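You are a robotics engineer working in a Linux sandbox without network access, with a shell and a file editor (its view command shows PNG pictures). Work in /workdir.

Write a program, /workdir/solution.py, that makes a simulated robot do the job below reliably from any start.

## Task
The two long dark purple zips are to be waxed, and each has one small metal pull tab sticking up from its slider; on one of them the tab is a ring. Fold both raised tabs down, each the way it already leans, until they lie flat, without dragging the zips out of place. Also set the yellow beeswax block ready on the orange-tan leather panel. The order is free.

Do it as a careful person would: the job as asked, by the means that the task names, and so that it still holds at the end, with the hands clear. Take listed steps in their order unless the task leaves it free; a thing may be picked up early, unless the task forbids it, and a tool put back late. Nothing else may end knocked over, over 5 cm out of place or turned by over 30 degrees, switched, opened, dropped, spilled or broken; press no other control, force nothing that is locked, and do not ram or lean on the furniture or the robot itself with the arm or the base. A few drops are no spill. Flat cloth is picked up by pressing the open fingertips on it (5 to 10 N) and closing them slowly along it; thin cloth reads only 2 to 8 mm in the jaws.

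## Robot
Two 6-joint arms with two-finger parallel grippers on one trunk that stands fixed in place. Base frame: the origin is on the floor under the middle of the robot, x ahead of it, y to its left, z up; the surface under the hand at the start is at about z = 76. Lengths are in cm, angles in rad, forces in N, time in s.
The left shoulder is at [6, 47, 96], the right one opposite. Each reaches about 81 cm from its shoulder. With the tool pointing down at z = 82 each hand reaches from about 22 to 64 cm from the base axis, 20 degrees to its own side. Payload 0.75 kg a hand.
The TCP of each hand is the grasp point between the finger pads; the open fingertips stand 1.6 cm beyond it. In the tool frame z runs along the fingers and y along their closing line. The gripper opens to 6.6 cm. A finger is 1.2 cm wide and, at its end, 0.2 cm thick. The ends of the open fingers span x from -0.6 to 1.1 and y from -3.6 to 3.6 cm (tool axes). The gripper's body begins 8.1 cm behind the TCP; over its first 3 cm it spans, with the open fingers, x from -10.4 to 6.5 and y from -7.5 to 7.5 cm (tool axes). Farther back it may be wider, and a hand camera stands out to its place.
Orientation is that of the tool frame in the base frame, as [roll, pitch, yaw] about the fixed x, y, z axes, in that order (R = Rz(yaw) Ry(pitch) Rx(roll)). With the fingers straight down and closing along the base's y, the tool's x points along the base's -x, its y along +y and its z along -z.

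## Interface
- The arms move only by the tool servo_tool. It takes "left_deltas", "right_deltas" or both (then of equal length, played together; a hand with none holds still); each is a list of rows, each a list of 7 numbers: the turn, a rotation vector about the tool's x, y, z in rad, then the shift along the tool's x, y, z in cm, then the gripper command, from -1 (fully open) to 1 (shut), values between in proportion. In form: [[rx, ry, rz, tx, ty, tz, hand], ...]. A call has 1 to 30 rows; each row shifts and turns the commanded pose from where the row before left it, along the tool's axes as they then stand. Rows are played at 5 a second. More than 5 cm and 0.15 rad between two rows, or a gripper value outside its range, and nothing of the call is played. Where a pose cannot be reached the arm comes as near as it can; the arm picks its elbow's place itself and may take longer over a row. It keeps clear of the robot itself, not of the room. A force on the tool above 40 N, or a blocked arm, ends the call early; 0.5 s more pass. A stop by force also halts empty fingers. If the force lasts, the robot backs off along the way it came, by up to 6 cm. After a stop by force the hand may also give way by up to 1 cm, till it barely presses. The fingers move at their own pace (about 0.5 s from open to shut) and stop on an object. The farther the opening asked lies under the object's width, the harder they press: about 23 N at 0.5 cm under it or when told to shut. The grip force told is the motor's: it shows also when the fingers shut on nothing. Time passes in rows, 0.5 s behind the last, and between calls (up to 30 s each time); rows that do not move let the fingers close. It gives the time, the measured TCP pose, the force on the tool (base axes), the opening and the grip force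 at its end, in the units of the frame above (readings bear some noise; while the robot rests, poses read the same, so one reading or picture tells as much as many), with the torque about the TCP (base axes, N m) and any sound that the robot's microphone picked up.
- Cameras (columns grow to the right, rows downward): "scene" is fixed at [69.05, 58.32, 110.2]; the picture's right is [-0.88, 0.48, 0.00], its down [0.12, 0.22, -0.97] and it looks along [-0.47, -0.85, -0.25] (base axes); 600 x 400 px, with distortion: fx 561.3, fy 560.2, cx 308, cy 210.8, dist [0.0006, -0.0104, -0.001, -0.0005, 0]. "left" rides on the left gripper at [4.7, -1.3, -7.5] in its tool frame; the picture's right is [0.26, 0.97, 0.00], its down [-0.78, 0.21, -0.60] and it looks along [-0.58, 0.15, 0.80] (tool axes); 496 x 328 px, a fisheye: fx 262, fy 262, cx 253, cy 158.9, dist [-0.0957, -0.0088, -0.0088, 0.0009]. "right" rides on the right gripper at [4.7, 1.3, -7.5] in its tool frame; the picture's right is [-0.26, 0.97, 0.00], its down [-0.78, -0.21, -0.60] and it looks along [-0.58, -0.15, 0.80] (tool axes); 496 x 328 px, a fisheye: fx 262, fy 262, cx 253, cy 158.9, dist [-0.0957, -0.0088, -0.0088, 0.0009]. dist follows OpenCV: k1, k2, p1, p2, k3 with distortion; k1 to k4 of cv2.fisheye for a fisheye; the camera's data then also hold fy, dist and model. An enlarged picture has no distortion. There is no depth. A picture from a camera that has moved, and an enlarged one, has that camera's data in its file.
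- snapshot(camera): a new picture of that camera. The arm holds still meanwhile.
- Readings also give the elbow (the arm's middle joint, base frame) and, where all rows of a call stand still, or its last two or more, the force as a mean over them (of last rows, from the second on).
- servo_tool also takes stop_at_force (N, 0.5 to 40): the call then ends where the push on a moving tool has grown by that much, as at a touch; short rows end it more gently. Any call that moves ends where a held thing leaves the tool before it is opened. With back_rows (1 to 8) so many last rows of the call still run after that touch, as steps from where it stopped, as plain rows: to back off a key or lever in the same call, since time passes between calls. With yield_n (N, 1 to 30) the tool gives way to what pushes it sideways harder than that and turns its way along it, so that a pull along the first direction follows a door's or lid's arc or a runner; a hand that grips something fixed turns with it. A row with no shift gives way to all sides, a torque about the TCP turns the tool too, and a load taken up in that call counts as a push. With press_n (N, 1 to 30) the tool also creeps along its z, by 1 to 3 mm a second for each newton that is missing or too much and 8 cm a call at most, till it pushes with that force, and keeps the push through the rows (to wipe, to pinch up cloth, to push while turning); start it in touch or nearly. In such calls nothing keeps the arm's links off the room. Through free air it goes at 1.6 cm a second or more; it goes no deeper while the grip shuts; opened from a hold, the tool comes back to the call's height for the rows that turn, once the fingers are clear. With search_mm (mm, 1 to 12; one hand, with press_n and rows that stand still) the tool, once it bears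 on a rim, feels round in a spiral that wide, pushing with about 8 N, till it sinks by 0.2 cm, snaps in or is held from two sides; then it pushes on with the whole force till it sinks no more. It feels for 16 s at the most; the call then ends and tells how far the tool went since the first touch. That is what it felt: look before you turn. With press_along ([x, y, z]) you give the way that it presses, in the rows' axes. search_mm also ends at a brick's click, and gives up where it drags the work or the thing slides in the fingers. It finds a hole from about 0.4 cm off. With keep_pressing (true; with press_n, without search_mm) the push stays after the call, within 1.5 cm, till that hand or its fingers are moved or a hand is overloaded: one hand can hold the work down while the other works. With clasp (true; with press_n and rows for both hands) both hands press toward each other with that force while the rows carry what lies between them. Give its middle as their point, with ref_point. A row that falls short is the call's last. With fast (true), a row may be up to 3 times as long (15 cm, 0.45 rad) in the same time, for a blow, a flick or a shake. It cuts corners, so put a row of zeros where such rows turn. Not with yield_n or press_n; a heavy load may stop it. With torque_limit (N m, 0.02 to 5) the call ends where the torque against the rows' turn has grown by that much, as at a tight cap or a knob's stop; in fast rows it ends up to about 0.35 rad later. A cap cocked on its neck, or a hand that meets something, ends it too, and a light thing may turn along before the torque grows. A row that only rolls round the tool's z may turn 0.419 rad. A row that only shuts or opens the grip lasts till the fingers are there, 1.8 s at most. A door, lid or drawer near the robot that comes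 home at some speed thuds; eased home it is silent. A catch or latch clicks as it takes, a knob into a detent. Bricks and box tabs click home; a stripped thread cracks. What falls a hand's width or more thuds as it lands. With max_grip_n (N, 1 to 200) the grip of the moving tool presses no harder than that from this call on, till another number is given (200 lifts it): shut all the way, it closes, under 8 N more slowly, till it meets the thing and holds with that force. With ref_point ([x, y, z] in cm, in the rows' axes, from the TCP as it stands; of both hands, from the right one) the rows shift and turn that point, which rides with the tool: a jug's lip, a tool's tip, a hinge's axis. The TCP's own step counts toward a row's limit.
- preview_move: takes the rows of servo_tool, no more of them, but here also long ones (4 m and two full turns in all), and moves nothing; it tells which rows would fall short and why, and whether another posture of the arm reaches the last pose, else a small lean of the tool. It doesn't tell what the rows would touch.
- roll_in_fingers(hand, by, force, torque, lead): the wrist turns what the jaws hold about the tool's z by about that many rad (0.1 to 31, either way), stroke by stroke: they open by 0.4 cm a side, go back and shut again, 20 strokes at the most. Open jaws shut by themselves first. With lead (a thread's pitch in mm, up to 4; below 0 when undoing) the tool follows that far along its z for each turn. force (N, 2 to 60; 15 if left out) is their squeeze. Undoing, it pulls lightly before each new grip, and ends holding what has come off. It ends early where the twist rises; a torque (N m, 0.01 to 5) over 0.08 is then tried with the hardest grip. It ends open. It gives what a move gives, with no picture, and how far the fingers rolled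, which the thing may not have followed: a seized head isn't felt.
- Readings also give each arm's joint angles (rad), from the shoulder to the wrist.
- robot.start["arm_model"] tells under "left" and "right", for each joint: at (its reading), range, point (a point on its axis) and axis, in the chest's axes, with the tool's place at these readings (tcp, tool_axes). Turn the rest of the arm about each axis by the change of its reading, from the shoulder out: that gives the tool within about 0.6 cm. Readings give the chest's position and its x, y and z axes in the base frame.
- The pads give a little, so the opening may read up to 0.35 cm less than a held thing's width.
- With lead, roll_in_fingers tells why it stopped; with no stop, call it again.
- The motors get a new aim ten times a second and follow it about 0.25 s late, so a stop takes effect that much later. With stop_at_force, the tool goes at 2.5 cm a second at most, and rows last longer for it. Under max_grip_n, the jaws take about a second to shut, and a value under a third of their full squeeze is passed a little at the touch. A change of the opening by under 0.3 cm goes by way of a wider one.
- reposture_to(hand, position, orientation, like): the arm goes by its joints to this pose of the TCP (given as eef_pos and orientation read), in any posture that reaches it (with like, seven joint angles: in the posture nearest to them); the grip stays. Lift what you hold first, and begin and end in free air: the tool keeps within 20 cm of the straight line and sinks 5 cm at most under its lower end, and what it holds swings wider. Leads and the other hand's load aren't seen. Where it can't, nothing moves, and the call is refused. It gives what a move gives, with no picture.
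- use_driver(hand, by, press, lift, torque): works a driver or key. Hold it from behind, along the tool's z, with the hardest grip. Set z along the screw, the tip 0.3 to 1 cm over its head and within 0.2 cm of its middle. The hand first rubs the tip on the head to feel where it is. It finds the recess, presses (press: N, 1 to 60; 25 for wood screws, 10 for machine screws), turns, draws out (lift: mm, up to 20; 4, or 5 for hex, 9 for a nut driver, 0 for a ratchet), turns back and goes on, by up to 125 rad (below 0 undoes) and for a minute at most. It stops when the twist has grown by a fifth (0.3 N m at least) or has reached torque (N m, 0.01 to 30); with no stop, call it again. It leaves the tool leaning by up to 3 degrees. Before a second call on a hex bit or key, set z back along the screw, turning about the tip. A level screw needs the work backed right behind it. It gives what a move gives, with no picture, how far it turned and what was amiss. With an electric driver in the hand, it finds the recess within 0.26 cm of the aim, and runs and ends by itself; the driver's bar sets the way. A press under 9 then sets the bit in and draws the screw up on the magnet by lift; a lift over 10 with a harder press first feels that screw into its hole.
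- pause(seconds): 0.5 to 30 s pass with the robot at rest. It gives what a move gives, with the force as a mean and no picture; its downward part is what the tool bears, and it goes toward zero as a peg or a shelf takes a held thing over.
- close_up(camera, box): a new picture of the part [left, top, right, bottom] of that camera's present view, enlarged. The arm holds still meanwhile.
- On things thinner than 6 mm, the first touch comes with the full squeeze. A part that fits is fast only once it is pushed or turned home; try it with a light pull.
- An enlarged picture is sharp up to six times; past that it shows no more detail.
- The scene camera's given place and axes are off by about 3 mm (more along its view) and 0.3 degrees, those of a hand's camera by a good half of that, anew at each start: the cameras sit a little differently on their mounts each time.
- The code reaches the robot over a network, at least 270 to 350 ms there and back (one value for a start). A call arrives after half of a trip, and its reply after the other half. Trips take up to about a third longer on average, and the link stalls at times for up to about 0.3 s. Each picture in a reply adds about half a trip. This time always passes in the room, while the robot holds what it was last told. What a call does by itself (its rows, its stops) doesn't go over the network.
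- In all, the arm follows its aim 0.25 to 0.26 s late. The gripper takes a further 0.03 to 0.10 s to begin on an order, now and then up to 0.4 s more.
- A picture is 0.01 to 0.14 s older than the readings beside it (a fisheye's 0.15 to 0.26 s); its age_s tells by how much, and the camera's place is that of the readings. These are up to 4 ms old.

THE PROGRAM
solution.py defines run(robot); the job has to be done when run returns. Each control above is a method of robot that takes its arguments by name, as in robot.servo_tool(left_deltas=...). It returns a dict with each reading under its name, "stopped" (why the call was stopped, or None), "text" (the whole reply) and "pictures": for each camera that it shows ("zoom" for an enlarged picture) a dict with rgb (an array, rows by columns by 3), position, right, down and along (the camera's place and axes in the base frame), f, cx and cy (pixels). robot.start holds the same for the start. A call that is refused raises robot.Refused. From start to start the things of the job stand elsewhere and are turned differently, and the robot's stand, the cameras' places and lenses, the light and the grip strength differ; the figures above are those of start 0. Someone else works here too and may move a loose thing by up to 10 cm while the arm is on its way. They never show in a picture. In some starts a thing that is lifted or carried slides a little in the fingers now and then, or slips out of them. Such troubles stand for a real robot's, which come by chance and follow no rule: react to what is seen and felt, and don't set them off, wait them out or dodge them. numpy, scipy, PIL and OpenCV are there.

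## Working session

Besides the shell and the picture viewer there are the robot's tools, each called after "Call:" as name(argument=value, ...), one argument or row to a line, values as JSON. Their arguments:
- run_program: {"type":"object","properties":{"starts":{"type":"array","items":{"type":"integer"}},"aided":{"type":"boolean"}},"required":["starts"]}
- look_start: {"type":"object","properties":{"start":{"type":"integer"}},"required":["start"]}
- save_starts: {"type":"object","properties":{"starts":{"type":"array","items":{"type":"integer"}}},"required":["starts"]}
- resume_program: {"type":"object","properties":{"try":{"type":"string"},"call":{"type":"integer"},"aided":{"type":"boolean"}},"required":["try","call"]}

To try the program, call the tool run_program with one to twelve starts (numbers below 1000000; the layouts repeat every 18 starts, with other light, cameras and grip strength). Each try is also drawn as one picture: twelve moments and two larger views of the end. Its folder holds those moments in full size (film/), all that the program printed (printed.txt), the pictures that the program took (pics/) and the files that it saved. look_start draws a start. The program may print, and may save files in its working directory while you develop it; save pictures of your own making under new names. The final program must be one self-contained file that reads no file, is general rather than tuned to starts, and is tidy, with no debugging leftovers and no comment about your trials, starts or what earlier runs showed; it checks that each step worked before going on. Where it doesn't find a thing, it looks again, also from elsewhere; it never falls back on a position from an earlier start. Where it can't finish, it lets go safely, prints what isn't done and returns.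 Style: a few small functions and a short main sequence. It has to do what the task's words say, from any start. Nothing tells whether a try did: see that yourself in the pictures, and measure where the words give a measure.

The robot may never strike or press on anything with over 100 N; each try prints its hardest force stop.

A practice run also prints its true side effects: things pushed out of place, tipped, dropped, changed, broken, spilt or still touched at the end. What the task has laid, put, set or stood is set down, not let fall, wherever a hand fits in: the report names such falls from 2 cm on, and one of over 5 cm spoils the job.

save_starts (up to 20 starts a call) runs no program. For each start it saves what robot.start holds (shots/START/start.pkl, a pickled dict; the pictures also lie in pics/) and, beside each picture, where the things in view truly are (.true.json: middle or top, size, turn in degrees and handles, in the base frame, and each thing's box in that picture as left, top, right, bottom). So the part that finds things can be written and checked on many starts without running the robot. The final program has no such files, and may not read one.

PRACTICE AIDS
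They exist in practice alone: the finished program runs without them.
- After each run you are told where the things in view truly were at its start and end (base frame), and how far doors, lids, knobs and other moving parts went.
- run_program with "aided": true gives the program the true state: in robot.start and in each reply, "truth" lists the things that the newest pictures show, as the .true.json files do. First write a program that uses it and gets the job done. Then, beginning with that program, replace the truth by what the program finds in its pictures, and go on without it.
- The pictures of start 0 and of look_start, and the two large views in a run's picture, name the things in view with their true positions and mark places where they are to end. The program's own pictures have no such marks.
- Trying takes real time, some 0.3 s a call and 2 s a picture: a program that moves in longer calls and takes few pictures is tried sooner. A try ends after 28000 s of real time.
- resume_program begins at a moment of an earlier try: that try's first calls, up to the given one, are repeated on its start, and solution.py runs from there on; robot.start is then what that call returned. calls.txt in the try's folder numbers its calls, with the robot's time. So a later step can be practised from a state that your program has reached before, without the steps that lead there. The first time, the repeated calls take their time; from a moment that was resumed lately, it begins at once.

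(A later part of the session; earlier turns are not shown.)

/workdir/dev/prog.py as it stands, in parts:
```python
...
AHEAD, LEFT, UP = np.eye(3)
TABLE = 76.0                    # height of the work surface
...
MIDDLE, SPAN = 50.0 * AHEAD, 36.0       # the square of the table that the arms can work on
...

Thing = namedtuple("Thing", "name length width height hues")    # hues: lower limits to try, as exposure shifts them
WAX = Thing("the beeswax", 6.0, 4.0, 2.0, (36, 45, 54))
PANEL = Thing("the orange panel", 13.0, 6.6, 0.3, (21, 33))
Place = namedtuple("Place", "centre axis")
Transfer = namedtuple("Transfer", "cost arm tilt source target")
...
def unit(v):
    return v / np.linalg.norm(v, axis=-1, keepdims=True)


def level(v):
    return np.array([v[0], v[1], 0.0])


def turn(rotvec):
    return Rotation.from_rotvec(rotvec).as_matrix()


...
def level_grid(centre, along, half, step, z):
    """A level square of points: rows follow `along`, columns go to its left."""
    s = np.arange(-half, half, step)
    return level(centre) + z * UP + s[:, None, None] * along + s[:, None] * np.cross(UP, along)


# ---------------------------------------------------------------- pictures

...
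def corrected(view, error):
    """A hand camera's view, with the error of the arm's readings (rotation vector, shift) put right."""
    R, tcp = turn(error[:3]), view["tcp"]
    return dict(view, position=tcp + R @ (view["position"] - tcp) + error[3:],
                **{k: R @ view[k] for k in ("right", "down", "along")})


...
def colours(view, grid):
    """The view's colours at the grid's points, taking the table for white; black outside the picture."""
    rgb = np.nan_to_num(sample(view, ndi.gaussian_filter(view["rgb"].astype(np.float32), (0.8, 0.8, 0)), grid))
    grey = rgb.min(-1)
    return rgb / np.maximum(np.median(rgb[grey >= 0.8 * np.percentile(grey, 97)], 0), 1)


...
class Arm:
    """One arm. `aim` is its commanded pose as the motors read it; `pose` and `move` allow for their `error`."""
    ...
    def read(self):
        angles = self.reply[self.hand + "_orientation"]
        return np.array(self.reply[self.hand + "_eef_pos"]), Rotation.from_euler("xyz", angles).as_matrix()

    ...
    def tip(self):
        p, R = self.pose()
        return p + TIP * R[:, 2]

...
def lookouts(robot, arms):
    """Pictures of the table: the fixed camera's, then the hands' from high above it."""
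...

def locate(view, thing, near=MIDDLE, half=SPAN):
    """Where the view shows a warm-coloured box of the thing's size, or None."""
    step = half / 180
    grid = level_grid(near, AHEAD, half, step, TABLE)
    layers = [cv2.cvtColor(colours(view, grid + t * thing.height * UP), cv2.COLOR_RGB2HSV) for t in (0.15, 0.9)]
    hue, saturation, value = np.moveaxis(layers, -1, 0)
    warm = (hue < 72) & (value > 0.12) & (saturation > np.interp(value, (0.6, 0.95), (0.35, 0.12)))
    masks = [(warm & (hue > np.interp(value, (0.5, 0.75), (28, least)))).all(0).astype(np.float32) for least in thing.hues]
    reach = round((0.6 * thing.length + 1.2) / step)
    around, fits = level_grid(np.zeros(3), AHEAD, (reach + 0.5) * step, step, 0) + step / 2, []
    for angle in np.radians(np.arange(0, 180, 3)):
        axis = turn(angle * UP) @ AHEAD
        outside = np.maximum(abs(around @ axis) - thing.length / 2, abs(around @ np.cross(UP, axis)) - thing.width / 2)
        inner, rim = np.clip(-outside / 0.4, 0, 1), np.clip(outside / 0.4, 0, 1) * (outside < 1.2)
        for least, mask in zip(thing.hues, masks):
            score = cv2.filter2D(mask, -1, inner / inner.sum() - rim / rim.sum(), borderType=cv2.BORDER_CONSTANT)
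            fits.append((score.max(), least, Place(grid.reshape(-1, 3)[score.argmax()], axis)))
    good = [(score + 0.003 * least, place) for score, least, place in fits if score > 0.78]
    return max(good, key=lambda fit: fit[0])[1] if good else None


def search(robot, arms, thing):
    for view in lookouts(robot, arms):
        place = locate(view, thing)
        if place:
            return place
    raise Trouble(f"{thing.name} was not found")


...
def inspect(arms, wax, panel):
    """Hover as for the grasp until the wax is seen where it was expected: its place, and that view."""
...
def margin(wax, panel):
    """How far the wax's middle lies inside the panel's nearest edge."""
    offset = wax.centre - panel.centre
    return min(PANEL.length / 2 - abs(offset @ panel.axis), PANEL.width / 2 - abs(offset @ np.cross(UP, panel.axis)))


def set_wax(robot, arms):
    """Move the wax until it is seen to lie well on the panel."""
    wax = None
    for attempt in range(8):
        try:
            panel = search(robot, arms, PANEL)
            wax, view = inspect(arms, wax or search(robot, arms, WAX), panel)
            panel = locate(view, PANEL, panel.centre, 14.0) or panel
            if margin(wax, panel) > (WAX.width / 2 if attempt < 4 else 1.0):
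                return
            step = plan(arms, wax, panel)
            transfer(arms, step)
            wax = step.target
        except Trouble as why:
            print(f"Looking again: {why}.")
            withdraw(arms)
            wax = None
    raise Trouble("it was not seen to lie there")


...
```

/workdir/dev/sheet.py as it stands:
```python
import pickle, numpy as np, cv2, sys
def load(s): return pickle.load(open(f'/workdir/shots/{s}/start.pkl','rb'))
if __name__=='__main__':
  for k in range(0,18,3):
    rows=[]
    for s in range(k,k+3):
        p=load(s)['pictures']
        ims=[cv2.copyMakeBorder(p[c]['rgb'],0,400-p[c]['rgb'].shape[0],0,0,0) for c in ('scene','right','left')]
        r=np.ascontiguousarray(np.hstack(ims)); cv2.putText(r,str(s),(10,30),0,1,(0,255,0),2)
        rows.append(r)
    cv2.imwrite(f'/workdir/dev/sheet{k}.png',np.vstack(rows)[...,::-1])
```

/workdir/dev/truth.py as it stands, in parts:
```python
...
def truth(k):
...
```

```bash
cd /workdir/dev; python - <<'E'
s=open('prog.py').read()
s=s.replace('''Thing = namedtuple("Thing", "name length width height hues")    # hues: lower limits to try, as exposure shifts them
WAX = Thing("the beeswax", 6.0, 4.0, 2.0, (36, 45, 54))
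PANEL = Thing("the orange panel", 13.0, 6.6, 0.3, (21, 33))''','''# heights: where its outline is looked for; hues: lower limits to try, since overexposure raises them
Thing = namedtuple("Thing", "name length width heights hues")
WAX = Thing("the beeswax", 6.0, 4.0, (0.1, 1.95), (36, 45, 54))
PANEL = Thing("the orange panel", 13.0, 6.6, (0.3,), (21, 33))''')
s=s.replace("grid + t * thing.height * UP), cv2.COLOR_RGB2HSV) for t in (0.15, 0.9)]","grid + h * UP), cv2.COLOR_RGB2HSV) for h in thing.heights]")
s=s.replace("score > 0.78","score > 0.72")
open('prog.py','w').write(s)
E
cat > t_loc.py <<'E'
import sys,time; import prog; from prog import *
from sheet import load; from truth import *
np.set_printoptions(precision=2,suppress=True,linewidth=200)
import inspect as I
src=I.getsource(prog.locate).replace("    good = [","    LAST[:]=[max(fits,key=lambda f:f[0]),max([f[0] for f in fits if np.linalg.norm(f[2].centre-TRUE)>7]+[0])]\n    good = [")
prog.LAST=[]; exec(src,prog.__dict__)
cam=sys.argv[1]; A=[]
for s in range(72):
    v=load(s)['pictures'][cam]; t=truth(s); row=[]
    for th,c,yaw in ((WAX,t['wax'],t['wyaw']),(PANEL,t['panel'],t['pyaw'])):
        prog.TRUE=c
        f=prog.locate(v,th); sc,least,pl=prog.LAST[0]; pl=f or pl
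        d=unit(level(c-v['position'])); e=level(pl.centre-c); u=pl.axis
        row+= [np.array([sc,least,e@d,e@np.cross(UP,d),(np.degrees(np.arctan2(u[1],u[0]))-yaw+90)%180-90,prog.LAST[1]])]
    A.append(row)
    if min(row[0][0],row[1][0])<0.85 or max(row[0][5],row[1][5])>0.5: print(s,*row)
A=np.array(A); print(np.median(A,0),A.std(0))
E
export OMP_NUM_THREADS=1; python t_loc.py right > o2 & python t_loc.py scene; wait; cat o2
```

```text
0 [ 0.97 36.   -0.69 -0.14  1.    0.  ] [ 0.98 21.   -0.53  0.11  0.    0.71]
1 [ 0.99 36.    1.48 -0.15  0.    0.  ] [ 0.98 21.    1.21 -0.12  0.    0.61]
2 [ 0.97 36.    1.56  0.41 -1.    0.  ] [ 0.96 21.    1.    0.4   0.    0.68]
3 [ 0.94 45.    0.71  0.1   7.    0.  ] [ 0.93 21.   -0.    0.    1.    0.74]
4 [ 0.96 36.    0.45  0.21  0.    0.33] [ 0.95 21.    0.26  0.32  1.    0.67]
5 [ 0.98 36.   -0.71 -0.18 -3.    0.02] [ 0.99 21.   -0.44 -0.1   1.    0.64]
6 [ 0.98 36.   -0.64  0.06  0.    0.  ] [ 0.97 21.   -0.92 -0.01  1.    0.57]
7 [ 0.97 36.    0.71  0.38  1.    0.  ] [ 0.95 21.    0.38  0.15  1.    0.77]
8 [ 0.98 36.    1.29  0.38  1.    0.14] [ 0.91 21.    0.89  0.32  1.    0.74]
9 [ 0.99 36.    1.82  0.06  2.    0.  ] [ 0.95 21.    1.43 -0.02  0.    0.7 ]
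10 [ 0.95 36.    0.44  0.62  1.    0.1 ] [ 0.99 21.    0.17  0.58  1.    0.62]
11 [ 0.99 36.    0.99 -0.85  2.    0.1 ] [ 0.98 21.    0.46 -0.8   1.    0.64]
12 [ 0.99 36.    0.05 -0.4   1.    0.  ] [ 0.99 21.    0.14 -0.28  1.    0.6 ]
13 [ 0.97 36.    0.65  0.31 -1.    0.  ] [ 0.97 21.    0.07  0.39  1.    0.58]
14 [ 0.98 36.    0.68  0.16  3.    0.  ] [ 1.   21.    0.68  0.15  0.    0.57]
15 [ 0.98 36.    0.49 -0.11  0.    0.01] [ 0.95 21.    0.32 -0.17  1.    0.56]
16 [ 0.88 45.    2.28 -0.14  5.    0.38] [ 0.93 21.    1.3  -0.13  0.    0.8 ]
17 [ 0.96 36.    0.41  0.59  2.    0.  ] [ 0.94 21.   -0.17  0.36 -1.    0.63]
18 [ 0.97 36.    1.38  0.15  1.    0.01] [ 0.95 21.    1.1   0.22  0.    0.7 ]
19 [ 0.12 36.   -0.03  1.12 -6.    0.06] [ 1.   21.    0.7   0.43  0.    0.37]
20 [ 0.98 36.   -0.64  0.34 -1.    0.09] [ 0.99 21.   -0.38  0.41  0.    0.62]
21 [ 0.97 36.    0.39  0.1  -2.    0.  ] [ 0.98 21.    0.38  0.12  1.    0.78]
22 [ 0.99 36.    1.14 -0.43  0.    0.12] [ 0.98 21.    0.96 -0.49  1.    0.59]
23 [ 0.99 36.   -0.08 -0.4  -3.    0.  ] [ 0.99 21.    0.01 -0.2   1.    0.7 ]
24 [ 0.12 36.   -0.48 -1.63 57.    0.02] [ 0.99 21.    0.52  0.13  1.    0.36]
25 [ 0.95 36.    0.5   0.4   1.    0.02] [ 0.9  21.    0.18  0.13  1.    0.7 ]
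26 [ 0.98 36.    1.09  0.29  1.    0.43] [ 0.93 21.    0.73  0.35 -2.    0.68]
27 [ 0.99 36.    0.86 -0.34  2.    0.1 ] [ 0.96 21.    0.7  -0.4   0.    0.55]
28 [ 0.95 36.    1.29  0.15 -2.    0.  ] [ 0.94 21.    1.07  0.12  1.    0.76]
29 [ 0.94 36.    0.94  0.1  -1.    0.  ] [ 0.96 21.    0.74  0.32  1.    0.84]
30 [ 0.93 36.    0.43 -0.1   1.    0.01] [ 0.88 21.    0.3  -0.1   1.    0.78]
31 [ 0.96 36.    0.62  0.1  -1.    0.08] [ 0.96 21.    0.11 -0.16  1.    0.66]
32 [ 0.95 36.    1.35  0.14  0.    0.25] [ 0.98 21.    1.04  0.3   0.    0.66]
33 [ 0.89 36.    1.14  0.4   0.    0.2 ] [ 0.88 21.    0.75  0.3   1.    0.73]
34 [ 0.13 36.    0.62  0.1  -1.    0.11] [ 0.91 21.    2.46  0.44  0.    0.49]
35 [ 0.95 36.    1.7   0.13 -4.    0.03] [ 0.91 21.    0.62  0.13 -1.    0.72]
36 [ 0.98 36.    0.69 -0.15 -2.    0.  ] [ 0.97 21.    0.54  0.03  0.    0.62]
37 [ 0.99 36.   -0.24  0.18  0.    0.  ] [ 1.   21.   -0.44  0.08  0.    0.56]
38 [ 0.98 36.    0.8  -0.21 -1.    0.05] [ 0.98 21.    0.75 -0.33  0.    0.58]
39 [ 0.96 36.   -0.   -0.    1.    0.02] [ 0.95 21.   -0.16 -0.23  1.    0.68]
40 [ 0.98 36.    0.41 -0.01  0.    0.03] [ 0.99 21.    0.19  0.13  1.    0.6 ]
41 [ 0.99 36.   -0.53  0.1  -3.    0.04] [ 0.98 21.   -0.28 -0.02  1.    0.54]
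42 [ 0.98 36.    0.35  0.7   3.    0.12] [ 0.98 21.    0.03  0.98  1.    0.66]
43 [ 0.98 36.   -0.08  0.35  1.    0.29] [ 0.98 21.   -0.33  0.43  1.    0.58]
44 [ 0.99 36.    0.6   0.21  1.    0.  ] [ 0.97 21.    0.4   0.1   1.    0.63]
45 [ 0.97 36.    1.44  0.43  2.    0.  ] [ 0.94 21.    1.28  0.4   0.    0.68]
46 [ 0.95 36.    1.13 -0.13 -2.    0.01] [ 0.9  21.    0.79 -0.1   1.    0.73]
47 [ 0.94 36.    1.31 -0.78  2.    0.  ] [ 0.97 21.    1.06 -0.58  1.    0.75]
48 [ 0.99 36.   -0.57  0.2   1.    0.  ] [ 0.98 21.   -0.47  0.2   1.    0.66]
49 [ 0.99 36.   -0.2  -0.04 -1.    0.01] [ 0.98 21.   -0.33 -0.3   1.    0.68]
50 [ 0.98 36.    0.29  0.07  3.    0.24] [ 0.98 21.    0.1   0.02  0.    0.55]
51 [ 0.99 36.   -0.32 -0.17  0.    0.02] [ 0.99 21.   -0.34 -0.12  1.    0.58]
52 [ 0.98 36.    0.63  0.05 -1.    0.18] [ 0.98 21.    0.51  0.01  0.    0.59]
53 [ 0.97 36.    0.63  0.03 -1.    0.  ] [ 0.98 21.    0.19 -0.07 -1.    0.62]
54 [ 0.99 36.    1.1  -0.04  1.    0.  ] [ 0.97 21.    0.81  0.01  0.    0.63]
55 [ 0.97 36.    0.7   0.77  0.    0.03] [ 0.98 21.    0.23  0.55  0.    0.63]
56 [  0.24  36.    31.96   7.53 -82.     0.24] [ 0.97 21.    1.45  0.09  0.    0.44]
57 [ 0.91 36.   -0.22  0.34  4.    0.02] [ 0.96 21.   -0.13  0.15  1.    0.77]
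58 [ 0.92 36.    2.23  0.32  0.    0.29] [ 0.95 21.    1.25  0.36  1.    0.75]
59 [ 0.98 36.    0.72  0.31 -3.    0.01] [ 0.96 21.    0.49  0.4   1.    0.66]
60 [ 0.9  36.    0.59 -0.43  3.    0.19] [ 0.92 21.   -0.13 -0.48  1.    0.63]
61 [ 0.99 36.    1.18  0.23 -2.    0.05] [ 0.97 21.    0.69  0.41  1.    0.68]
62 [ 0.96 36.    0.38  0.73  1.    0.05] [ 0.95 21.    0.26  0.55  1.    0.68]
63 [ 0.98 36.    0.34  0.23 -1.    0.01] [ 0.97 21.    0.2   0.1   0.    0.66]
64 [ 0.98 36.    0.82  0.26 -2.    0.  ] [ 0.91 21.    0.53  0.2   1.    0.62]
65 [ 0.99 36.    1.08  0.83 -1.    0.  ] [ 0.95 21.    0.7   0.6   1.    0.7 ]
66 [ 0.98 36.    1.23  0.29  1.    0.05] [ 0.96 21.    0.93  0.19  1.    0.67]
67 [ 0.97 36.    0.99  0.14  2.    0.  ] [ 0.93 21.    0.63  0.02  1.    0.7 ]
68 [ 0.96 36.    0.29 -0.07  0.    0.  ] [ 0.99 21.    0.17  0.15  0.    0.66]
69 [ 0.99 36.   -0.19 -0.23  0.    0.  ] [ 0.96 21.   -0.51 -0.18  1.    0.56]
70 [ 0.96 36.    0.61 -0.15 -1.    0.19] [ 0.98 21.    0.55 -0.19  0.    0.71]
71 [ 0.91 36.   -0.38 -0.13 -4.    0.  ] [ 0.92 21.   -0.56 -0.21 -1.    0.71]
[[ 0.97 36.    0.63  0.1   0.    0.02]
 [ 0.97 21.    0.39  0.11  1.    0.66]] [[ 0.19  1.48  3.73  0.96 11.95  0.1 ]
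 [ 0.03  0.    0.59  0.31  0.67  0.09]]
0 [ 0.97 36.    1.95  0.26 -2.    0.  ] [ 0.71 21.    3.18 -1.55  0.    0.59]
1 [  0.62  36.    -4.08 -17.53  18.     0.62] [ 0.97 33.    0.04 -1.2   0.    0.  ]
2 [ 0.46 36.    0.47  2.29 -1.    0.02] [ 0.96 21.   -0.62  1.19 -3.    0.2 ]
3 [  0.01  36.   -24.46 -46.46 -80.     0.01] [ 0.85 21.    0.4  -0.72 -2.    0.18]
4 [ 0.82 36.   -1.45  1.88  0.    0.  ] [ 0.99 21.   -2.94  0.37 -2.    0.41]
5 [ 0.07 36.   -1.41 -1.53 81.    0.04] [ 0.66 21.    0.28  0.01  1.    0.26]
6 [ 0.99 45.   -0.69 -0.22  6.    0.27] [ 0.89 21.    1.04  0.11  4.    0.59]
7 [  0.66  36.     1.03  -2.1  -44.     0.  ] [ 0.77 21.    2.51  0.09  4.    0.41]
9 [ 0.99 36.    1.16 -0.58 -1.    0.03] [ 0.69 21.    1.05 -3.54 -3.    0.39]
10 [ 0.   36.    6.43 26.09 -2.    0.  ] [ 0.95 21.    0.2  -0.04  1.    0.01]
11 [ 0.98 36.   -1.32 -0.33 -4.    0.  ] [ 0.94 21.   -1.84 -1.11 -2.    0.71]
13 [  0.04  36.    -2.6  -41.8   29.     0.04] [ 0.91 21.   -1.21  0.41  4.    0.52]
15 [  0.29  36.    15.78 -38.43 -48.     0.29] [ 0.72 21.   -1.01  0.71  7.    0.47]
16 [  0.92  36.    -0.76   2.58 -10.     0.74] [ 0.95 21.   -4.24  0.   -6.    0.72]
17 [ 0.7  36.   11.51 -6.17 86.    0.7 ] [ 0.96 33.    1.08 -2.36 -1.    0.58]
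18 [ 0.94 36.   -1.13 -2.12 -2.    0.  ] [ 0.56 21.   -0.46 -6.15 84.    0.5 ]
19 [ 0.78 36.   -0.69 -1.77  9.    0.  ] [ 0.92 21.    0.51 -1.16  3.    0.32]
20 [ 0.78 45.    0.37  2.25 -1.    0.  ] [ 0.96 21.   -1.01  1.69 -3.    0.32]
21 [  0.01  36.   -14.76  -1.07  61.     0.01] [ 0.96 21.    0.43  0.12 -2.    0.03]
22 [ 0.98 36.   -1.84  1.21 -3.    0.52] [ 0.98 21.   -3.14  0.37 -2.    0.47]
23 [ 0.01 36.   -1.17 -0.69 81.    0.  ] [ 0.5  21.   -1.65 -1.66 -5.    0.05]
25 [ 0.98 36.    3.06  0.93  4.    0.  ] [ 0.78 33.    5.65  1.97  1.    0.45]
26 [ 0.96 36.   -0.86  0.92 -2.    0.17] [ 0.83 21.   -1.43 -0.03 -5.    0.41]
28 [ 0.69 36.   -0.12 -0.41 -2.    0.69] [ 0.97 21.    0.37 -0.25  4.    0.44]
30 [ 0.99 36.    2.32  0.33  7.    0.  ] [ 0.92 33.    2.74  0.11  7.    0.52]
31 [  0.34  36.    -7.6  -50.37 -16.     0.34] [ 0.92 21.   -1.45 -0.15  4.    0.37]
33 [ 0.86 36.   -0.67  0.4   9.    0.15] [ 0.53 21.   -0.85  0.09  1.    0.44]
35 [ 0.97 36.    1.06 -1.97 -1.    0.  ] [ 0.97 33.    1.34 -2.12 -1.    0.59]
36 [ 0.96 45.    1.76  0.22  1.    0.69] [ 0.88 33.    3.19 -1.72  0.    0.62]
37 [  0.11  36.   -24.07 -21.54  -3.     0.11] [ 0.94 21.    0.28 -1.18  3.    0.15]
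38 [  0.71  36.    -0.99 -11.61   5.     0.71] [ 0.95 21.   -0.18  1.64 -3.    0.4 ]
39 [  0.39  36.    -0.71  -1.76 -35.     0.  ] [ 0.98 21.    0.39 -0.08 -2.    0.11]
43 [  0.73  45.    12.96 -10.19  46.     0.73] [ 0.81 21.    2.71  1.18  4.    0.64]
44 [ 0.73 36.    4.99 -3.34 37.    0.  ] [ 0.99 21.   -2.4   0.52 -2.    0.  ]
45 [ 0.96 36.    1.17  0.34 -4.    0.  ] [ 0.92 21.    1.2  -0.01 -3.    0.53]
46 [ 0.85 36.   -0.56 -0.87  7.    0.09] [ 0.98 21.    0.    0.    1.    0.37]
49 [  0.07  36.   -18.12 -47.1   74.     0.07] [ 0.94 21.   -0.35 -0.53  4.    0.14]
52 [ 0.96 36.   -0.89  1.79 -4.    0.69] [ 0.93 21.   -4.23 -0.3  -6.    0.46]
53 [  0.03  36.   -12.76  -8.18 -28.     0.03] [ 0.86 21.   -1.82 -1.03  2.    0.  ]
55 [ 0.32 36.   -2.33  0.9  87.    0.  ] [ 0.95 21.    0.13 -1.41  3.    0.  ]
57 [  0.32  36.   -15.8  -53.01  73.     0.32] [ 0.67 21.    0.53 -1.52 -2.    0.28]
59 [ 0.98 36.    0.76  0.19  0.    0.  ] [ 0.79 21.    0.82 -0.01 -5.    0.4 ]
60 [ 0.73 36.   -0.22  0.03  0.    0.  ] [ 0.83 21.    1.51  1.17  7.    0.32]
61 [ 0.98 36.    3.01  0.23  4.    0.  ] [ 0.66 21.    3.16  1.02  1.    0.47]
63 [ 0.98 36.    1.56 -0.57 -4.    0.  ] [ 0.67 21.    1.06 -0.58  0.    0.46]
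64 [ 0.39 36.   -1.25 -1.54 88.    0.  ] [ 0.69 21.   -0.08 -0.18  1.    0.12]
65 [ 0.98 36.   -1.05 -0.37 -4.    0.  ] [ 0.95 21.   -1.54 -1.07 -2.    0.57]
66 [ 0.99 36.    2.09 -0.   10.    0.  ] [ 0.9  21.    2.52  0.07  7.    0.53]
67 [  0.08  36.     0.03 -47.72  29.     0.08] [ 0.89 21.   -1.21  0.41  4.    0.34]
70 [ 0.78 36.   -1.28  2.27 -1.    0.57] [ 0.94 21.   -4.68 -0.12 -6.    0.48]
71 [  0.06  36.    -6.1  -44.82  17.     0.06] [ 0.81 21.   -2.09 -0.1  -1.    0.32]
[[ 0.94 36.   -0.48 -0.28  0.    0.02]
 [ 0.94 21.   -0.04 -0.07  0.    0.41]] [[ 0.35  2.06  6.32 15.21 30.15  0.23]
 [ 0.12  3.32  1.88  1.21 10.46  0.17]]
```

```bash
cd /workdir/dev; python - <<'E'
s=open('prog.py').read()
a=s.index('# heights: where its outline'); b=s.index('Place = namedtuple')
s=s[:a]+'''Thing = namedtuple("Thing", "name length width heights hues")   # its outline is looked for at these heights
WAX = Thing("the beeswax", 6.0, 4.0, (0.1, 1.95), ((36, 72), (45, 72), (54, 72)))       # overexposure raises hues
PANEL = Thing("the orange panel", 13.0, 6.6, (0.2,), ((21, 39),))
'''+s[b:]
a=s.index('def locate('); b=s.index('def search(')
s=s[:a]+'''def painted(view, grid, thing):
    """For each of the thing's ranges of hue: the grid's points over which the view shows it at all its heights."""
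    layers = [cv2.cvtColor(colours(view, grid + h * UP), cv2.COLOR_RGB2HSV) for h in thing.heights]
    hue, saturation, value = np.moveaxis(layers, -1, 0)
    vivid = saturation > np.interp(value, (0.6, 0.95), (0.35, 0.12))
    shaded_wax = (thing is WAX) & (hue > 28) & (hue < 72) & (value > 0.12) & (value < 0.7)
    return [(vivid & (shaded_wax | (hue > low) & (hue < high) & (value > 0.45))).all(0).astype(np.float32)
            for low, high in thing.hues]


def locate(view, thing, near=MIDDLE, half=SPAN, enough=0.78):
    """Where the view shows a patch of the thing's colour and size, or None."""
    step = half / 180
    grid = level_grid(near, AHEAD, half, step, TABLE)
    masks, fits = painted(view, grid, thing), []
    around = level_grid(np.zeros(3), AHEAD, (round(0.6 * (thing.length + 2) / step) + 0.5) * step, step, 0) + step / 2
    for angle in np.radians(np.arange(0, 180, 3)):
        axis = turn(angle * UP) @ AHEAD
        outside = np.maximum(abs(around @ axis) - thing.length / 2, abs(around @ np.cross(UP, axis)) - thing.width / 2)
        inner, rim = np.clip(-outside / 0.4, 0, 1), np.clip(outside / 0.4, 0, 1) * (outside < 1.2)
        for mask in masks:
            score = cv2.filter2D(mask, -1, inner / inner.sum() - rim / rim.sum(), borderType=cv2.BORDER_CONSTANT)
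            fits.append((score.max(), Place(grid.reshape(-1, 3)[score.argmax()], axis)))
    score, place = max(fits, key=lambda fit: fit[0])
    return place if score > enough else None


'''+s[b:]
s=s.replace('''    wax = None
    for attempt in range(8):
        try:
            panel = search(robot, arms, PANEL)
            wax, view = inspect(arms, wax or search(robot, arms, WAX), panel)
            panel = locate(view, PANEL, panel.centre, 14.0) or panel
''','''    wax = panel = None
    for attempt in range(8):
        try:
            panel = (locate(next(lookouts(robot, arms)), PANEL) or panel) if panel else search(robot, arms, PANEL)
            wax, view = inspect(arms, wax or search(robot, arms, WAX), panel)
            if margin(wax, panel) > -1.0:
                panel = locate(view, PANEL, panel.centre, 11.0, enough=0.5) or panel
''')
open('prog.py','w').write(s)
s=open('t_loc.py').read()
s=s.replace('''"    good = [","    LAST[:]=[max(fits,key=lambda f:f[0]),max([f[0] for f in fits if np.linalg.norm(f[2].centre-TRUE)>7]+[0])]\\n    good = ["''','''"    return place if","    far=np.linalg.norm(grid-TRUE,axis=2)>7; LAST[:]=[(score,0,place),FAR[0]]; FAR[0]=0\\n    return place if").replace("            fits.append(","            FAR[0]=max(FAR[0],score[np.linalg.norm(grid-TRUE,axis=2)>8].max()); fits.append("''').replace("prog.LAST=[];","prog.LAST=[];prog.FAR=[0];")
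open('t_loc.py','w').write(s)
E
export OMP_NUM_THREADS=1; python t_loc.py right > o2 & python t_loc.py scene; wait; awk '{print}' o2 | tail -62
```

```text
5 [ 0.98  0.   -0.71 -0.18 -3.    0.1 ] [ 0.98  0.   -0.44 -0.1   1.    0.61]
7 [0.97 0.   0.71 0.38 1.   0.06] [0.89 0.   0.38 0.15 1.   0.6 ]
15 [ 0.98  0.    0.49 -0.11  0.    0.09] [ 0.95  0.    0.49 -0.08  1.    0.58]
17 [ 0.96  0.    0.34  0.78 -1.    0.13] [ 0.93  0.    0.01  0.45 -1.    0.6 ]
18 [0.97 0.   1.38 0.15 1.   0.19] [0.92 0.   1.22 0.06 0.   0.62]
19 [ 0.12  0.   -0.03  1.12 -6.    0.06] [0.98 0.   0.7  0.43 0.   0.28]
21 [ 0.96  0.    0.34  0.29 -2.    0.02] [0.96 0.   0.38 0.12 1.   0.57]
24 [ 0.12  0.   -0.48 -1.63 57.    0.02] [0.96 0.   0.8  0.09 1.   0.28]
25 [0.95 0.   0.5  0.4  1.   0.07] [0.88 0.   0.38 0.17 1.   0.61]
30 [ 0.93  0.    0.43 -0.1   1.    0.59] [ 0.86  0.    0.3  -0.1   1.    0.75]
31 [ 0.96  0.    0.62  0.1  -1.    0.19] [ 0.95  0.    0.39 -0.22  1.    0.57]
33 [0.89 0.   1.14 0.4  0.   0.4 ] [0.85 0.   0.99 0.16 1.   0.49]
34 [ 0.13  0.    0.62  0.1  -1.    0.11] [0.78 0.   2.46 0.44 0.   0.32]
35 [ 0.95  0.    1.7   0.13 -4.    0.04] [ 0.89  0.    0.89  0.06 -1.    0.54]
39 [ 0.96  0.   -0.   -0.    1.    0.14] [ 0.94  0.    0.04 -0.2   1.    0.52]
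45 [0.97 0.   1.44 0.43 2.   0.03] [0.93 0.   1.28 0.4  0.   0.65]
46 [ 0.94  0.    1.13 -0.13 -2.    0.04] [ 0.87  0.    0.99 -0.12  1.    0.77]
48 [ 0.99  0.   -0.57  0.2   1.    0.  ] [ 0.97  0.   -0.47  0.2   1.    0.61]
49 [ 0.99  0.   -0.2  -0.04 -1.    0.05] [ 0.98  0.   -0.14 -0.25  1.    0.53]
56 [  0.24   0.    31.96   7.53 -82.     0.24] [0.92 0.   1.64 0.15 0.   0.32]
57 [ 0.91  0.   -0.22  0.34  4.    0.03] [ 0.94  0.   -0.   -0.    1.    0.65]
60 [ 0.9   0.    0.59 -0.43  3.    0.3 ] [ 0.91  0.    0.03 -0.36  1.    0.51]
62 [0.96 0.   0.38 0.73 1.   0.14] [0.9  0.   0.26 0.55 1.   0.67]
63 [ 0.98  0.    0.34  0.23 -1.    0.03] [0.95 0.   0.48 0.14 0.   0.58]
64 [ 0.98  0.    0.82  0.26 -2.    0.05] [0.9  0.   0.79 0.3  1.   0.63]
67 [0.97 0.   0.99 0.14 2.   0.23] [0.93 0.   0.88 0.16 1.   0.7 ]
71 [ 0.91  0.   -0.38 -0.13 -4.    0.21] [ 0.91  0.   -0.56 -0.21 -1.    0.54]
[[0.97 0.   0.63 0.14 0.   0.09]
 [0.95 0.   0.49 0.07 1.   0.32]] [[ 0.19  0.    3.73  0.96 11.95  0.12]
 [ 0.04  0.    0.61  0.3   0.73  0.15]]
0 [ 0.97  0.    1.95  0.26 -2.    0.64] [ 0.72  0.    3.18 -1.55  0.    0.4 ]
1 [  0.62   0.    -4.08 -17.53  18.     0.62] [ 0.97  0.    0.03 -1.    3.    0.28]
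2 [ 0.46  0.    0.47  2.29 -1.    0.23] [ 0.96  0.   -0.62  1.19 -3.    0.28]
3 [  0.01   0.   -24.46 -46.46 -80.     0.01] [ 0.85  0.    0.81 -1.44 -2.    0.24]
4 [ 0.82  0.   -1.45  1.88  0.    0.34] [ 0.98  0.   -2.74  0.39 -2.    0.37]
5 [ 0.07  0.   -1.41 -1.53 81.    0.04] [0.68 0.   0.28 0.01 1.   0.2 ]
7 [  0.66   0.     1.03  -2.1  -44.     0.11] [0.76 0.   2.51 0.09 4.   0.51]
9 [ 0.99  0.    1.16 -0.58 -1.    0.11] [ 0.7   0.    1.19 -3.78  0.    0.23]
10 [ 0.    0.    6.43 26.09 -2.    0.  ] [ 0.95  0.    0.39 -0.07  1.    0.25]
11 [ 0.98  0.   -1.32 -0.33 -4.    0.48] [ 0.99  0.   -1.84 -1.11 -2.    0.71]
13 [  0.19   0.     4.77 -48.87  29.     0.19] [ 0.91  0.   -1.11  0.24  4.    0.47]
15 [  0.34   0.    15.78 -38.43 -48.     0.34] [ 0.73  0.   -1.14  0.86  7.    0.28]
16 [  0.92   0.    -0.76   2.58 -10.     0.74] [ 0.93  0.   -4.3   0.19 -6.    0.49]
17 [ 0.7   0.   11.51 -6.17 86.    0.7 ] [ 0.95  0.    1.08 -2.36 -1.    0.25]
18 [ 0.94  0.   -1.13 -2.12 -2.    0.01] [ 0.56  0.   -2.2  -5.56 84.    0.51]
19 [ 0.78  0.   -0.69 -1.77  9.    0.03] [ 0.92  0.    0.51 -1.16  3.    0.26]
20 [ 0.78  0.    0.37  2.25 -1.    0.49] [ 0.96  0.   -0.81  1.72 -3.    0.29]
21 [  0.01   0.   -14.76  -1.07  61.     0.01] [ 0.96  0.    0.43  0.12 -2.    0.26]
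22 [ 0.98  0.   -1.84  1.21 -3.    0.52] [ 0.98  0.   -2.92  0.19 -2.    0.34]
23 [ 0.01  0.   -1.17 -0.69 81.    0.  ] [ 0.51  0.   -0.68 -1.01 -2.    0.2 ]
25 [0.98 0.   3.06 0.93 4.   0.09] [0.75 0.   5.39 2.33 1.   0.6 ]
26 [ 0.96  0.   -0.86  0.92 -2.    0.17] [ 0.84  0.   -1.47 -0.22 -5.    0.29]
28 [ 0.69  0.   -0.12 -0.41 -2.    0.69] [0.96 0.   0.23 0.17 4.   0.26]
30 [0.99 0.   2.32 0.33 7.   0.45] [0.86 0.   2.65 0.5  7.   0.5 ]
31 [  0.34   0.    -7.6  -50.37 -16.     0.34] [ 0.93  0.   -1.45 -0.15  4.    0.28]
33 [ 0.86  0.   -0.67  0.4   9.    0.17] [ 0.55  0.   -0.85  0.09  1.    0.3 ]
34 [ 0.99  0.    0.13  1.27 -4.    0.61] [ 0.92  0.   -2.79 -0.86 -6.    0.39]
36 [0.96 0.   1.76 0.22 1.   0.69] [ 0.71  0.    2.79 -1.32  0.    0.41]
37 [  0.13   0.   -24.07 -21.54  -3.     0.13] [ 0.94  0.    0.47 -0.97  3.    0.26]
38 [  0.71   0.    -0.99 -11.61   5.     0.71] [ 0.76  0.   -0.13  2.04 -3.    0.32]
39 [  0.39   0.    -0.71  -1.76 -35.     0.03] [ 0.97  0.    0.39 -0.08 -2.    0.26]
43 [  0.73   0.    12.96 -10.19  46.     0.73] [  0.47   0.   -13.46  41.88   4.     0.47]
44 [ 0.73  0.    4.99 -3.34 37.    0.4 ] [ 0.99  0.   -2.39  0.72 -2.    0.28]
46 [ 0.85  0.   -0.38 -0.77  4.    0.42] [0.97 0.   0.   0.   1.   0.32]
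49 [  0.2    0.   -18.41 -47.66  71.     0.2 ] [ 0.94  0.   -0.35 -0.53  4.    0.25]
52 [  0.96   0.    -0.89   1.79 -10.     0.7 ] [ 0.94  0.   -4.23 -0.3  -6.    0.5 ]
53 [  0.03   0.   -12.76  -8.18 -28.     0.03] [ 0.84  0.   -1.82 -1.03  2.    0.32]
55 [ 0.32  0.   -2.33  0.9  87.    0.23] [ 0.94  0.    0.34 -1.22  0.    0.27]
56 [ 0.97  0.    1.75  0.99 -1.    0.61] [ 0.94  0.    0.18  1.39 -3.    0.3 ]
57 [  0.34   0.   -15.8  -53.01  73.     0.34] [ 0.67  0.    0.48 -3.17 -2.    0.24]
59 [0.98 0.   0.76 0.19 0.   0.07] [ 0.8   0.    0.88  0.19 -2.    0.39]
60 [ 0.73  0.   -0.22  0.03  0.    0.12] [0.82 0.   1.51 1.17 7.   0.36]
61 [0.98 0.   3.01 0.23 4.   0.  ] [0.65 0.   3.36 1.05 1.   0.52]
62 [ 0.96  0.   -1.69  0.26  1.    0.61] [ 0.99  0.   -2.02  0.   -2.    0.29]
63 [ 0.98  0.    1.44 -0.41 -4.    0.26] [ 0.65  0.    1.06 -0.58  0.    0.26]
64 [ 0.39  0.   -1.25 -1.54 88.    0.01] [ 0.71  0.   -0.08 -0.18  1.    0.22]
66 [ 0.99  0.    2.09 -0.   10.    0.51] [ 0.88  0.    2.26  0.44 10.    0.39]
67 [  0.08   0.     0.03 -47.72  29.     0.08] [ 0.89  0.   -1.1   0.25  4.    0.21]
70 [ 0.78  0.   -1.28  2.27 -1.    0.58] [ 0.95  0.   -4.43 -0.25 -6.    0.51]
71 [  0.07   0.    -5.32 -44.08  17.     0.07] [ 0.81  0.   -1.76 -0.41 -1.    0.19]
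[[ 0.94  0.   -0.39 -0.28  0.    0.25]
 [ 0.93  0.   -0.04 -0.06  0.    0.31]] [[ 0.34  0.    6.35 15.46 30.07  0.23]
 [ 0.13  0.    2.4   5.09 10.44  0.1 ]]
```

```bash
cd /workdir/dev; python - <<'E'
s=open('prog.py').read()
a=s.index('def painted('); b=s.index('def locate(')
s=s[:a]+'''def waxy(hue, saturation, value):
    """Yellow, or brown in the shade; several masks, since overexposure makes orange look yellow too."""
    vivid = (saturation > np.interp(value, (0.6, 0.95), (0.35, 0.12))) & (hue < 72) & (value > 0.12)
    return [vivid & (hue > np.interp(value, (0.55, 0.8), (28, least))) for least in (36, 45, 54)]


def orange(hue, saturation, value):
    return [(hue > 20) & (hue < 40) & (saturation > 0.48) & (value > 0.5)]


Thing = namedtuple("Thing", "name length width heights colour")     # its outline is looked for at these heights
WAX = Thing("the beeswax", 6.0, 4.0, (0.1, 1.95), waxy)
PANEL = Thing("the orange panel", 13.0, 6.6, (0.2,), orange)


'''+s[b:]
a=s.index('Thing = namedtuple'); b=s.index('Place = namedtuple')
s=s[:a]+s[b:]
s=s.replace('''    masks, fits = painted(view, grid, thing), []
''','''    layers = [cv2.cvtColor(colours(view, grid + h * UP), cv2.COLOR_RGB2HSV) for h in thing.heights]
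    masks, fits = [mask.all(0).astype(np.float32) for mask in thing.colour(*np.moveaxis(layers, -1, 0))], []
''')
open('prog.py','w').write(s)
E
export OMP_NUM_THREADS=1; python t_loc.py scene
```

```text
19 [ 0.13  0.   -0.03  1.12 -6.    0.06] [0.97 0.   0.51 0.37 0.   0.23]
21 [ 0.96  0.    0.39  0.1  -2.    0.02] [0.99 0.   0.19 0.06 1.   0.54]
24 [ 0.12  0.   -0.48 -1.63 57.    0.02] [0.99 0.   0.36 0.01 1.   0.24]
30 [ 0.93  0.    0.43 -0.1   1.    0.59] [ 0.99  0.    0.18 -0.26  1.    0.4 ]
34 [ 0.14  0.    0.62  0.1  -1.    0.11] [0.99 0.   1.88 0.31 0.   0.35]
56 [  0.24   0.    31.96   7.53 -82.     0.24] [0.99 0.   1.2  0.21 0.   0.3 ]
57 [ 0.91  0.   -0.22  0.34  4.    0.03] [ 0.99  0.   -0.28  0.03  1.    0.56]
[[0.97 0.   0.63 0.13 0.   0.07]
 [0.99 0.   0.26 0.03 1.   0.26]] [[ 0.19  0.    3.73  0.96 11.96  0.13]
 [ 0.01  0.    0.58  0.29  0.6   0.07]]
```

```bash
cd /workdir/dev; cat > hooks.py <<'E'


# ---- development hooks
import pickle as _pk
np.set_printoptions(precision=2, suppress=True, linewidth=170)
_LOG = []
_TR = open('trace.txt', 'w')
def _fmt(x):
    if isinstance(x, Transfer): return f"T({x.arm.hand} tilt {np.degrees(x.tilt):.0f} {_fmt(x.source)} -> {_fmt(x.target)})"
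    if isinstance(x, Place): return f"({x.centre[0]:.2f},{x.centre[1]:.2f},{np.degrees(np.arctan2(x.axis[1], x.axis[0])):.0f})"
    if isinstance(x, (list, tuple)): return '[' + ' '.join(_fmt(y) for y in x) + ']'
    if isinstance(x, dict): return 'view'
    return str(x)
def _wrap(name, show=True):
    f = globals()[name]
    def g(*a, **k):
        print('>>', name, file=_TR)
        r = f(*a, **k)
        print('<<', name, _fmt(r), file=_TR); _TR.flush()
        if show: print(name, a[1].name[4:7] if name == 'locate' else '', _fmt(r))
        if name == 'align': _LOG.append(dict(views=a[0], zips=tuple(a[1]), errors=r))
        if name == 'locate': _LOG.append(dict(view=a[0], thing=a[1].name, args=a[2:], found=r and tuple(r)))
        return r
    globals()[name] = g
for _n in ('find_zips', 'raised_tabs', 'locate'): _wrap(_n)
for _n in ('align', 'glide', 'press', 'carry', 'fold', 'transfer', 'plan', 'side_views'): _wrap(_n, False)
_play = Arm.play
def _play2(self, goal, rest=0):
    try: _play(self, goal, rest)
    finally:
        r, h = self.reply, self.hand
        tr = [(t['name'][:5], t.get('now', t.get('yaw')), t.get('pivot', t['centre'])) for t in r.get('truth', [])
              if t['name'] in ('zip pull', 'beeswax block') and np.linalg.norm(np.array(t['centre']) - self.tip()) < 3.2]
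        print(f"{r['t']:.0f}", h[0], self.tip(), self.aim[0] - self.read()[0], r[h + '_force'], r[h + '_opening'], r['stopped'] or '', tr or '', file=_TR)
Arm.play = _play2
_run = run
def run(robot):
    try: _run(robot)
    finally:
        _TR.close(); _pk.dump(_LOG, open('log.pkl', 'wb'))
E
cat > mk.sh <<'E'
cat /workdir/dev/prog.py /workdir/dev/hooks.py > /workdir/solution.py
E
sh mk.sh
```

```text
(no output)
```

Call:
run_program(
  starts=[1,10],
  aided=true,
)

```text
start 1: the program ran to its end; ended at 371 s after 237 calls; force stops 0; side effects: none; picture: runs/011_start1/film.png
truly, at the start (base frame, cm): zip pull middle [58.5, 6.4, 77.2], turned to 60.0 degrees (shut 0.0, open 165.0); zip pull middle [58.9, 13.7, 77.3], turned to 60.0 degrees (shut 0.0, open 165.0); beeswax block middle [46.6, 3.3, 77.0], turned -42.0 degrees; stiff leather panel middle [55.8, -8.8, 76.1], turned -36.0 degrees; stiff leather panel middle [38.5, -12.4, 76.1], turned -139.0 degrees; felt dauber middle [37.1, -25.1, 78.7], turned -135.0 degrees; zip pull middle [58.8, 16.6, 76.5], turned to -0.0 degrees (shut 0.0, open 165.0); zip tape middle [58.4, 11.0, 76.4], turned to 0.0 degrees (shut 0.0, open 100.0); zip slider middle [59.3, 13.2, 76.2], slid to -0.0 (shut 0.0, open 36.4); stiff leather panel middle [49.9, -23.7, 76.1], turned -130.0 degrees; zip tape middle [57.8, 7.1, 76.2], turned to 0.0 degrees (shut 0.0, open 100.0); zip slider middle [58.1, 6.9, 76.2], slid to 0.0 (shut 0.0, open 31.2); zip tape middle [60.5, 12.4, 76.3], turned to -0.0 degrees (shut 0.0, open 100.0); zip tape middle [61.1, 14.0, 76.1], turned to -0.0 degrees (shut 0.0, open 100.0); zip pull middle [62.8, 19.7, 76.7], turned to -0.0 degrees (shut 0.0, open 165.0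); zip tape middle [63.1, 14.5, 76.3], turned to 0.4 degrees (shut 0.0, open 100.0)
truly, at the end (base frame, cm): zip pull middle [59.0, 5.9, 76.5], turned to -0.0 degrees (shut 0.0, open 165.0); zip pull middle [58.6, 14.0, 76.5], turned to -0.0 degrees (shut 0.0, open 165.0); beeswax block middle [55.0, -8.7, 77.3], turned -128.0 degrees; stiff leather panel middle [55.8, -8.8, 76.1], turned -36.0 degrees; felt dauber middle [37.1, -25.1, 78.7], turned -135.0 degrees; nail brush middle [46.3, -34.3, 77.7], turned -45.0 degrees; stiff leather panel middle [38.5, -12.4, 76.1], turned -139.0 degrees; stiff leather panel middle [49.9, -23.7, 76.1], turned -130.0 degrees; empty bobbin middle [60.1, -31.8, 76.6], turned -55.0 degrees; zip pull middle [58.8, 16.6, 76.5], turned to -0.0 degrees (shut 0.0, open 165.0); empty bobbin middle [63.6, -28.3, 76.6], turned -95.0 degrees
truly, parts that move: zip pull turns from 0 (shut) to 165 (open) degrees: 60 at the start, 9.6 to 60 on the way, 9.6 at the end; zip pull turns from 0 (shut) to 165 (open) degrees: 60 at the start, -0.1 to 60 on the way, -0 at the end; zip pull turns from 0 (shut) to 165 (open) degrees: -0 at the start, -0 to -0 on the way, -0 at the end; zip tape turns from 0 (shut) to 100 (open) degrees: 0 at the start, 0 to 0.1 on the way, 0.1 at the end; zip slider slides from 0 (shut) to 364 (open) mm: -0 at the start, -0 to 0.1 on the way, 0.1 at the end; zip tape turns from 0 (shut) to 100 (open) degrees: 0 at the start, 0 to 0 on the way, 0 at the end; zip slider slides from 0 (shut) to 312 (open) mm: 0 at the start, 0 to 1 on the way, 1 at the end; zip tape turns from 0 (shut) to 100 (open) degrees: -0 at the start, -0 to 0.3 on the way, 0.3 at the end
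find_zips  (57.68,10.08,-47)
raised_tabs  [(59.32,13.52,133) (58.55,6.83,-47)]
raised_tabs  []
Done: folding the two tabs flat.
locate ora (54.80,-8.60,54)
locate bee (45.20,3.80,138)
locate bee (47.07,3.57,138)
locate ora (54.80,-8.60,54)
locate bee (46.68,3.64,75)
locate ora None
locate bee (55.19,-8.29,54)
locate ora (55.78,-8.84,54)
Done: setting the beeswax on the panel.

start 10: the program ran to its end; ended at 291 s after 184 calls; force stops 0; side effects: none; picture: runs/011_start10/film.png
truly, at the start (base frame, cm): zip pull middle [36.9, -4.1, 77.2], turned to 60.0 degrees (shut 0.0, open 165.0); zip pull middle [32.0, 1.3, 77.3], turned to 60.0 degrees (shut 0.0, open 165.0); beeswax block middle [32.9, -16.9, 77.0], turned 2.0 degrees; stiff leather panel middle [50.0, -18.0, 76.1], turned -67.0 degrees; sewing needle middle [39.6, 18.9, 78.7], turned 56.0 degrees; sewing needle middle [39.4, 18.4, 78.1], turned 56.0 degrees; sewing needle middle [39.2, 19.8, 78.5], turned 57.0 degrees; sewing needle middle [39.5, 19.2, 78.0], turned 56.0 degrees; zip tape middle [38.8, 12.5, 76.1], turned to -0.4 degrees (shut 0.0, open 100.0); zip tape middle [39.2, 10.5, 76.1], turned to -0.0 degrees (shut 0.0, open 100.0); sewing needle middle [39.3, 19.7, 77.2], turned 57.0 degrees; chunky zip middle [41.6, 16.2, 76.2], turned -90.0 degrees; printed needle cork middle [34.5, 18.9, 77.5], turned 64.0 degrees; zip tape middle [44.5, 12.3, 76.2], turned to 0.6 degrees (shut 0.0, open 100.0); zip tape middle [38.0, 7.6, 76.2], turned to -0.4 degrees (shut 0.0, open 100.0); zip tape middle [36.2, 16.0, 76.1], turned to -0.0 degrees (shut 0.0, open 100.0)
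truly, at the end (base frame, cm): zip pull middle [37.4, -4.0, 76.5], turned to -0.0 degrees (shut 0.0, open 165.0); zip pull middle [31.5, 1.4, 76.5], turned to -0.0 degrees (shut 0.0, open 165.0); beeswax block middle [50.2, -18.5, 77.3], turned 23.0 degrees; stiff leather panel middle [50.0, -18.0, 76.1], turned -67.0 degrees; thread cone middle [35.3, 37.3, 80.8], turned 105.0 degrees; linen thread roll middle [35.4, 29.5, 77.9], turned -92.0 degrees; thread cone middle [43.0, 37.0, 80.8], turned -93.0 degrees; clear cone sleeve middle [43.0, 37.0, 80.1], turned -93.0 degrees; thread end middle [29.9, 41.0, 76.2]; linen thread roll middle [35.3, 23.8, 77.7], turned -102.0 degrees; stiff leather panel middle [36.0, -31.5, 76.1], turned -94.0 degrees; thread end middle [33.5, 22.3, 76.0]; thread spool middle [43.2, 29.7, 77.7], turned -96.0 degrees; printed needle cork middle [34.5, 18.9, 77.5], turned 64.0 degrees; sewing needle middle [39.2, 19.8, 78.5], turned 57.0 degrees; plain needle cork middle [41.7, 25.0, 77.4], turned 52.0 degrees
truly, parts that move: zip pull turns from 0 (shut) to 165 (open) degrees: 60 at the start, -0 to 60 on the way, -0 at the end; zip pull turns from 0 (shut) to 165 (open) degrees: 60 at the start, -0 to 60 on the way, -0 at the end; zip tape turns from 0 (shut) to 100 (open) degrees: -0.4 at the start, -0.4 to -0.4 on the way, -0.4 at the end; zip tape turns from 0 (shut) to 100 (open) degrees: -0 at the start, -0 to -0 on the way, -0 at the end; zip tape turns from 0 (shut) to 100 (open) degrees: 0.6 at the start, 0.6 to 0.6 on the way, 0.6 at the end; zip tape turns from 0 (shut) to 100 (open) degrees: -0.4 at the start, -0.4 to -0.3 on the way, -0.3 at the end; zip tape turns from 0 (shut) to 100 (open) degrees: -0 at the start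, -0 to -0 on the way, -0 at the end; zip tape turns from 0 (shut) to 100 (open) degrees: 0 at the start, 0 to 0.3 on the way, 0.3 at the end
find_zips  (34.59,-2.12,-3)
raised_tabs  [(36.55,-4.07,-3) (32.40,1.45,177)]
raised_tabs  []
Done: folding the two tabs flat.
locate ora (50.20,-18.40,24)
locate bee (32.60,-17.60,3)
locate bee (33.07,-16.82,0)
locate ora None
locate bee (50.36,-18.63,24)
locate ora (49.89,-18.28,24)
Done: setting the beeswax on the panel.
```

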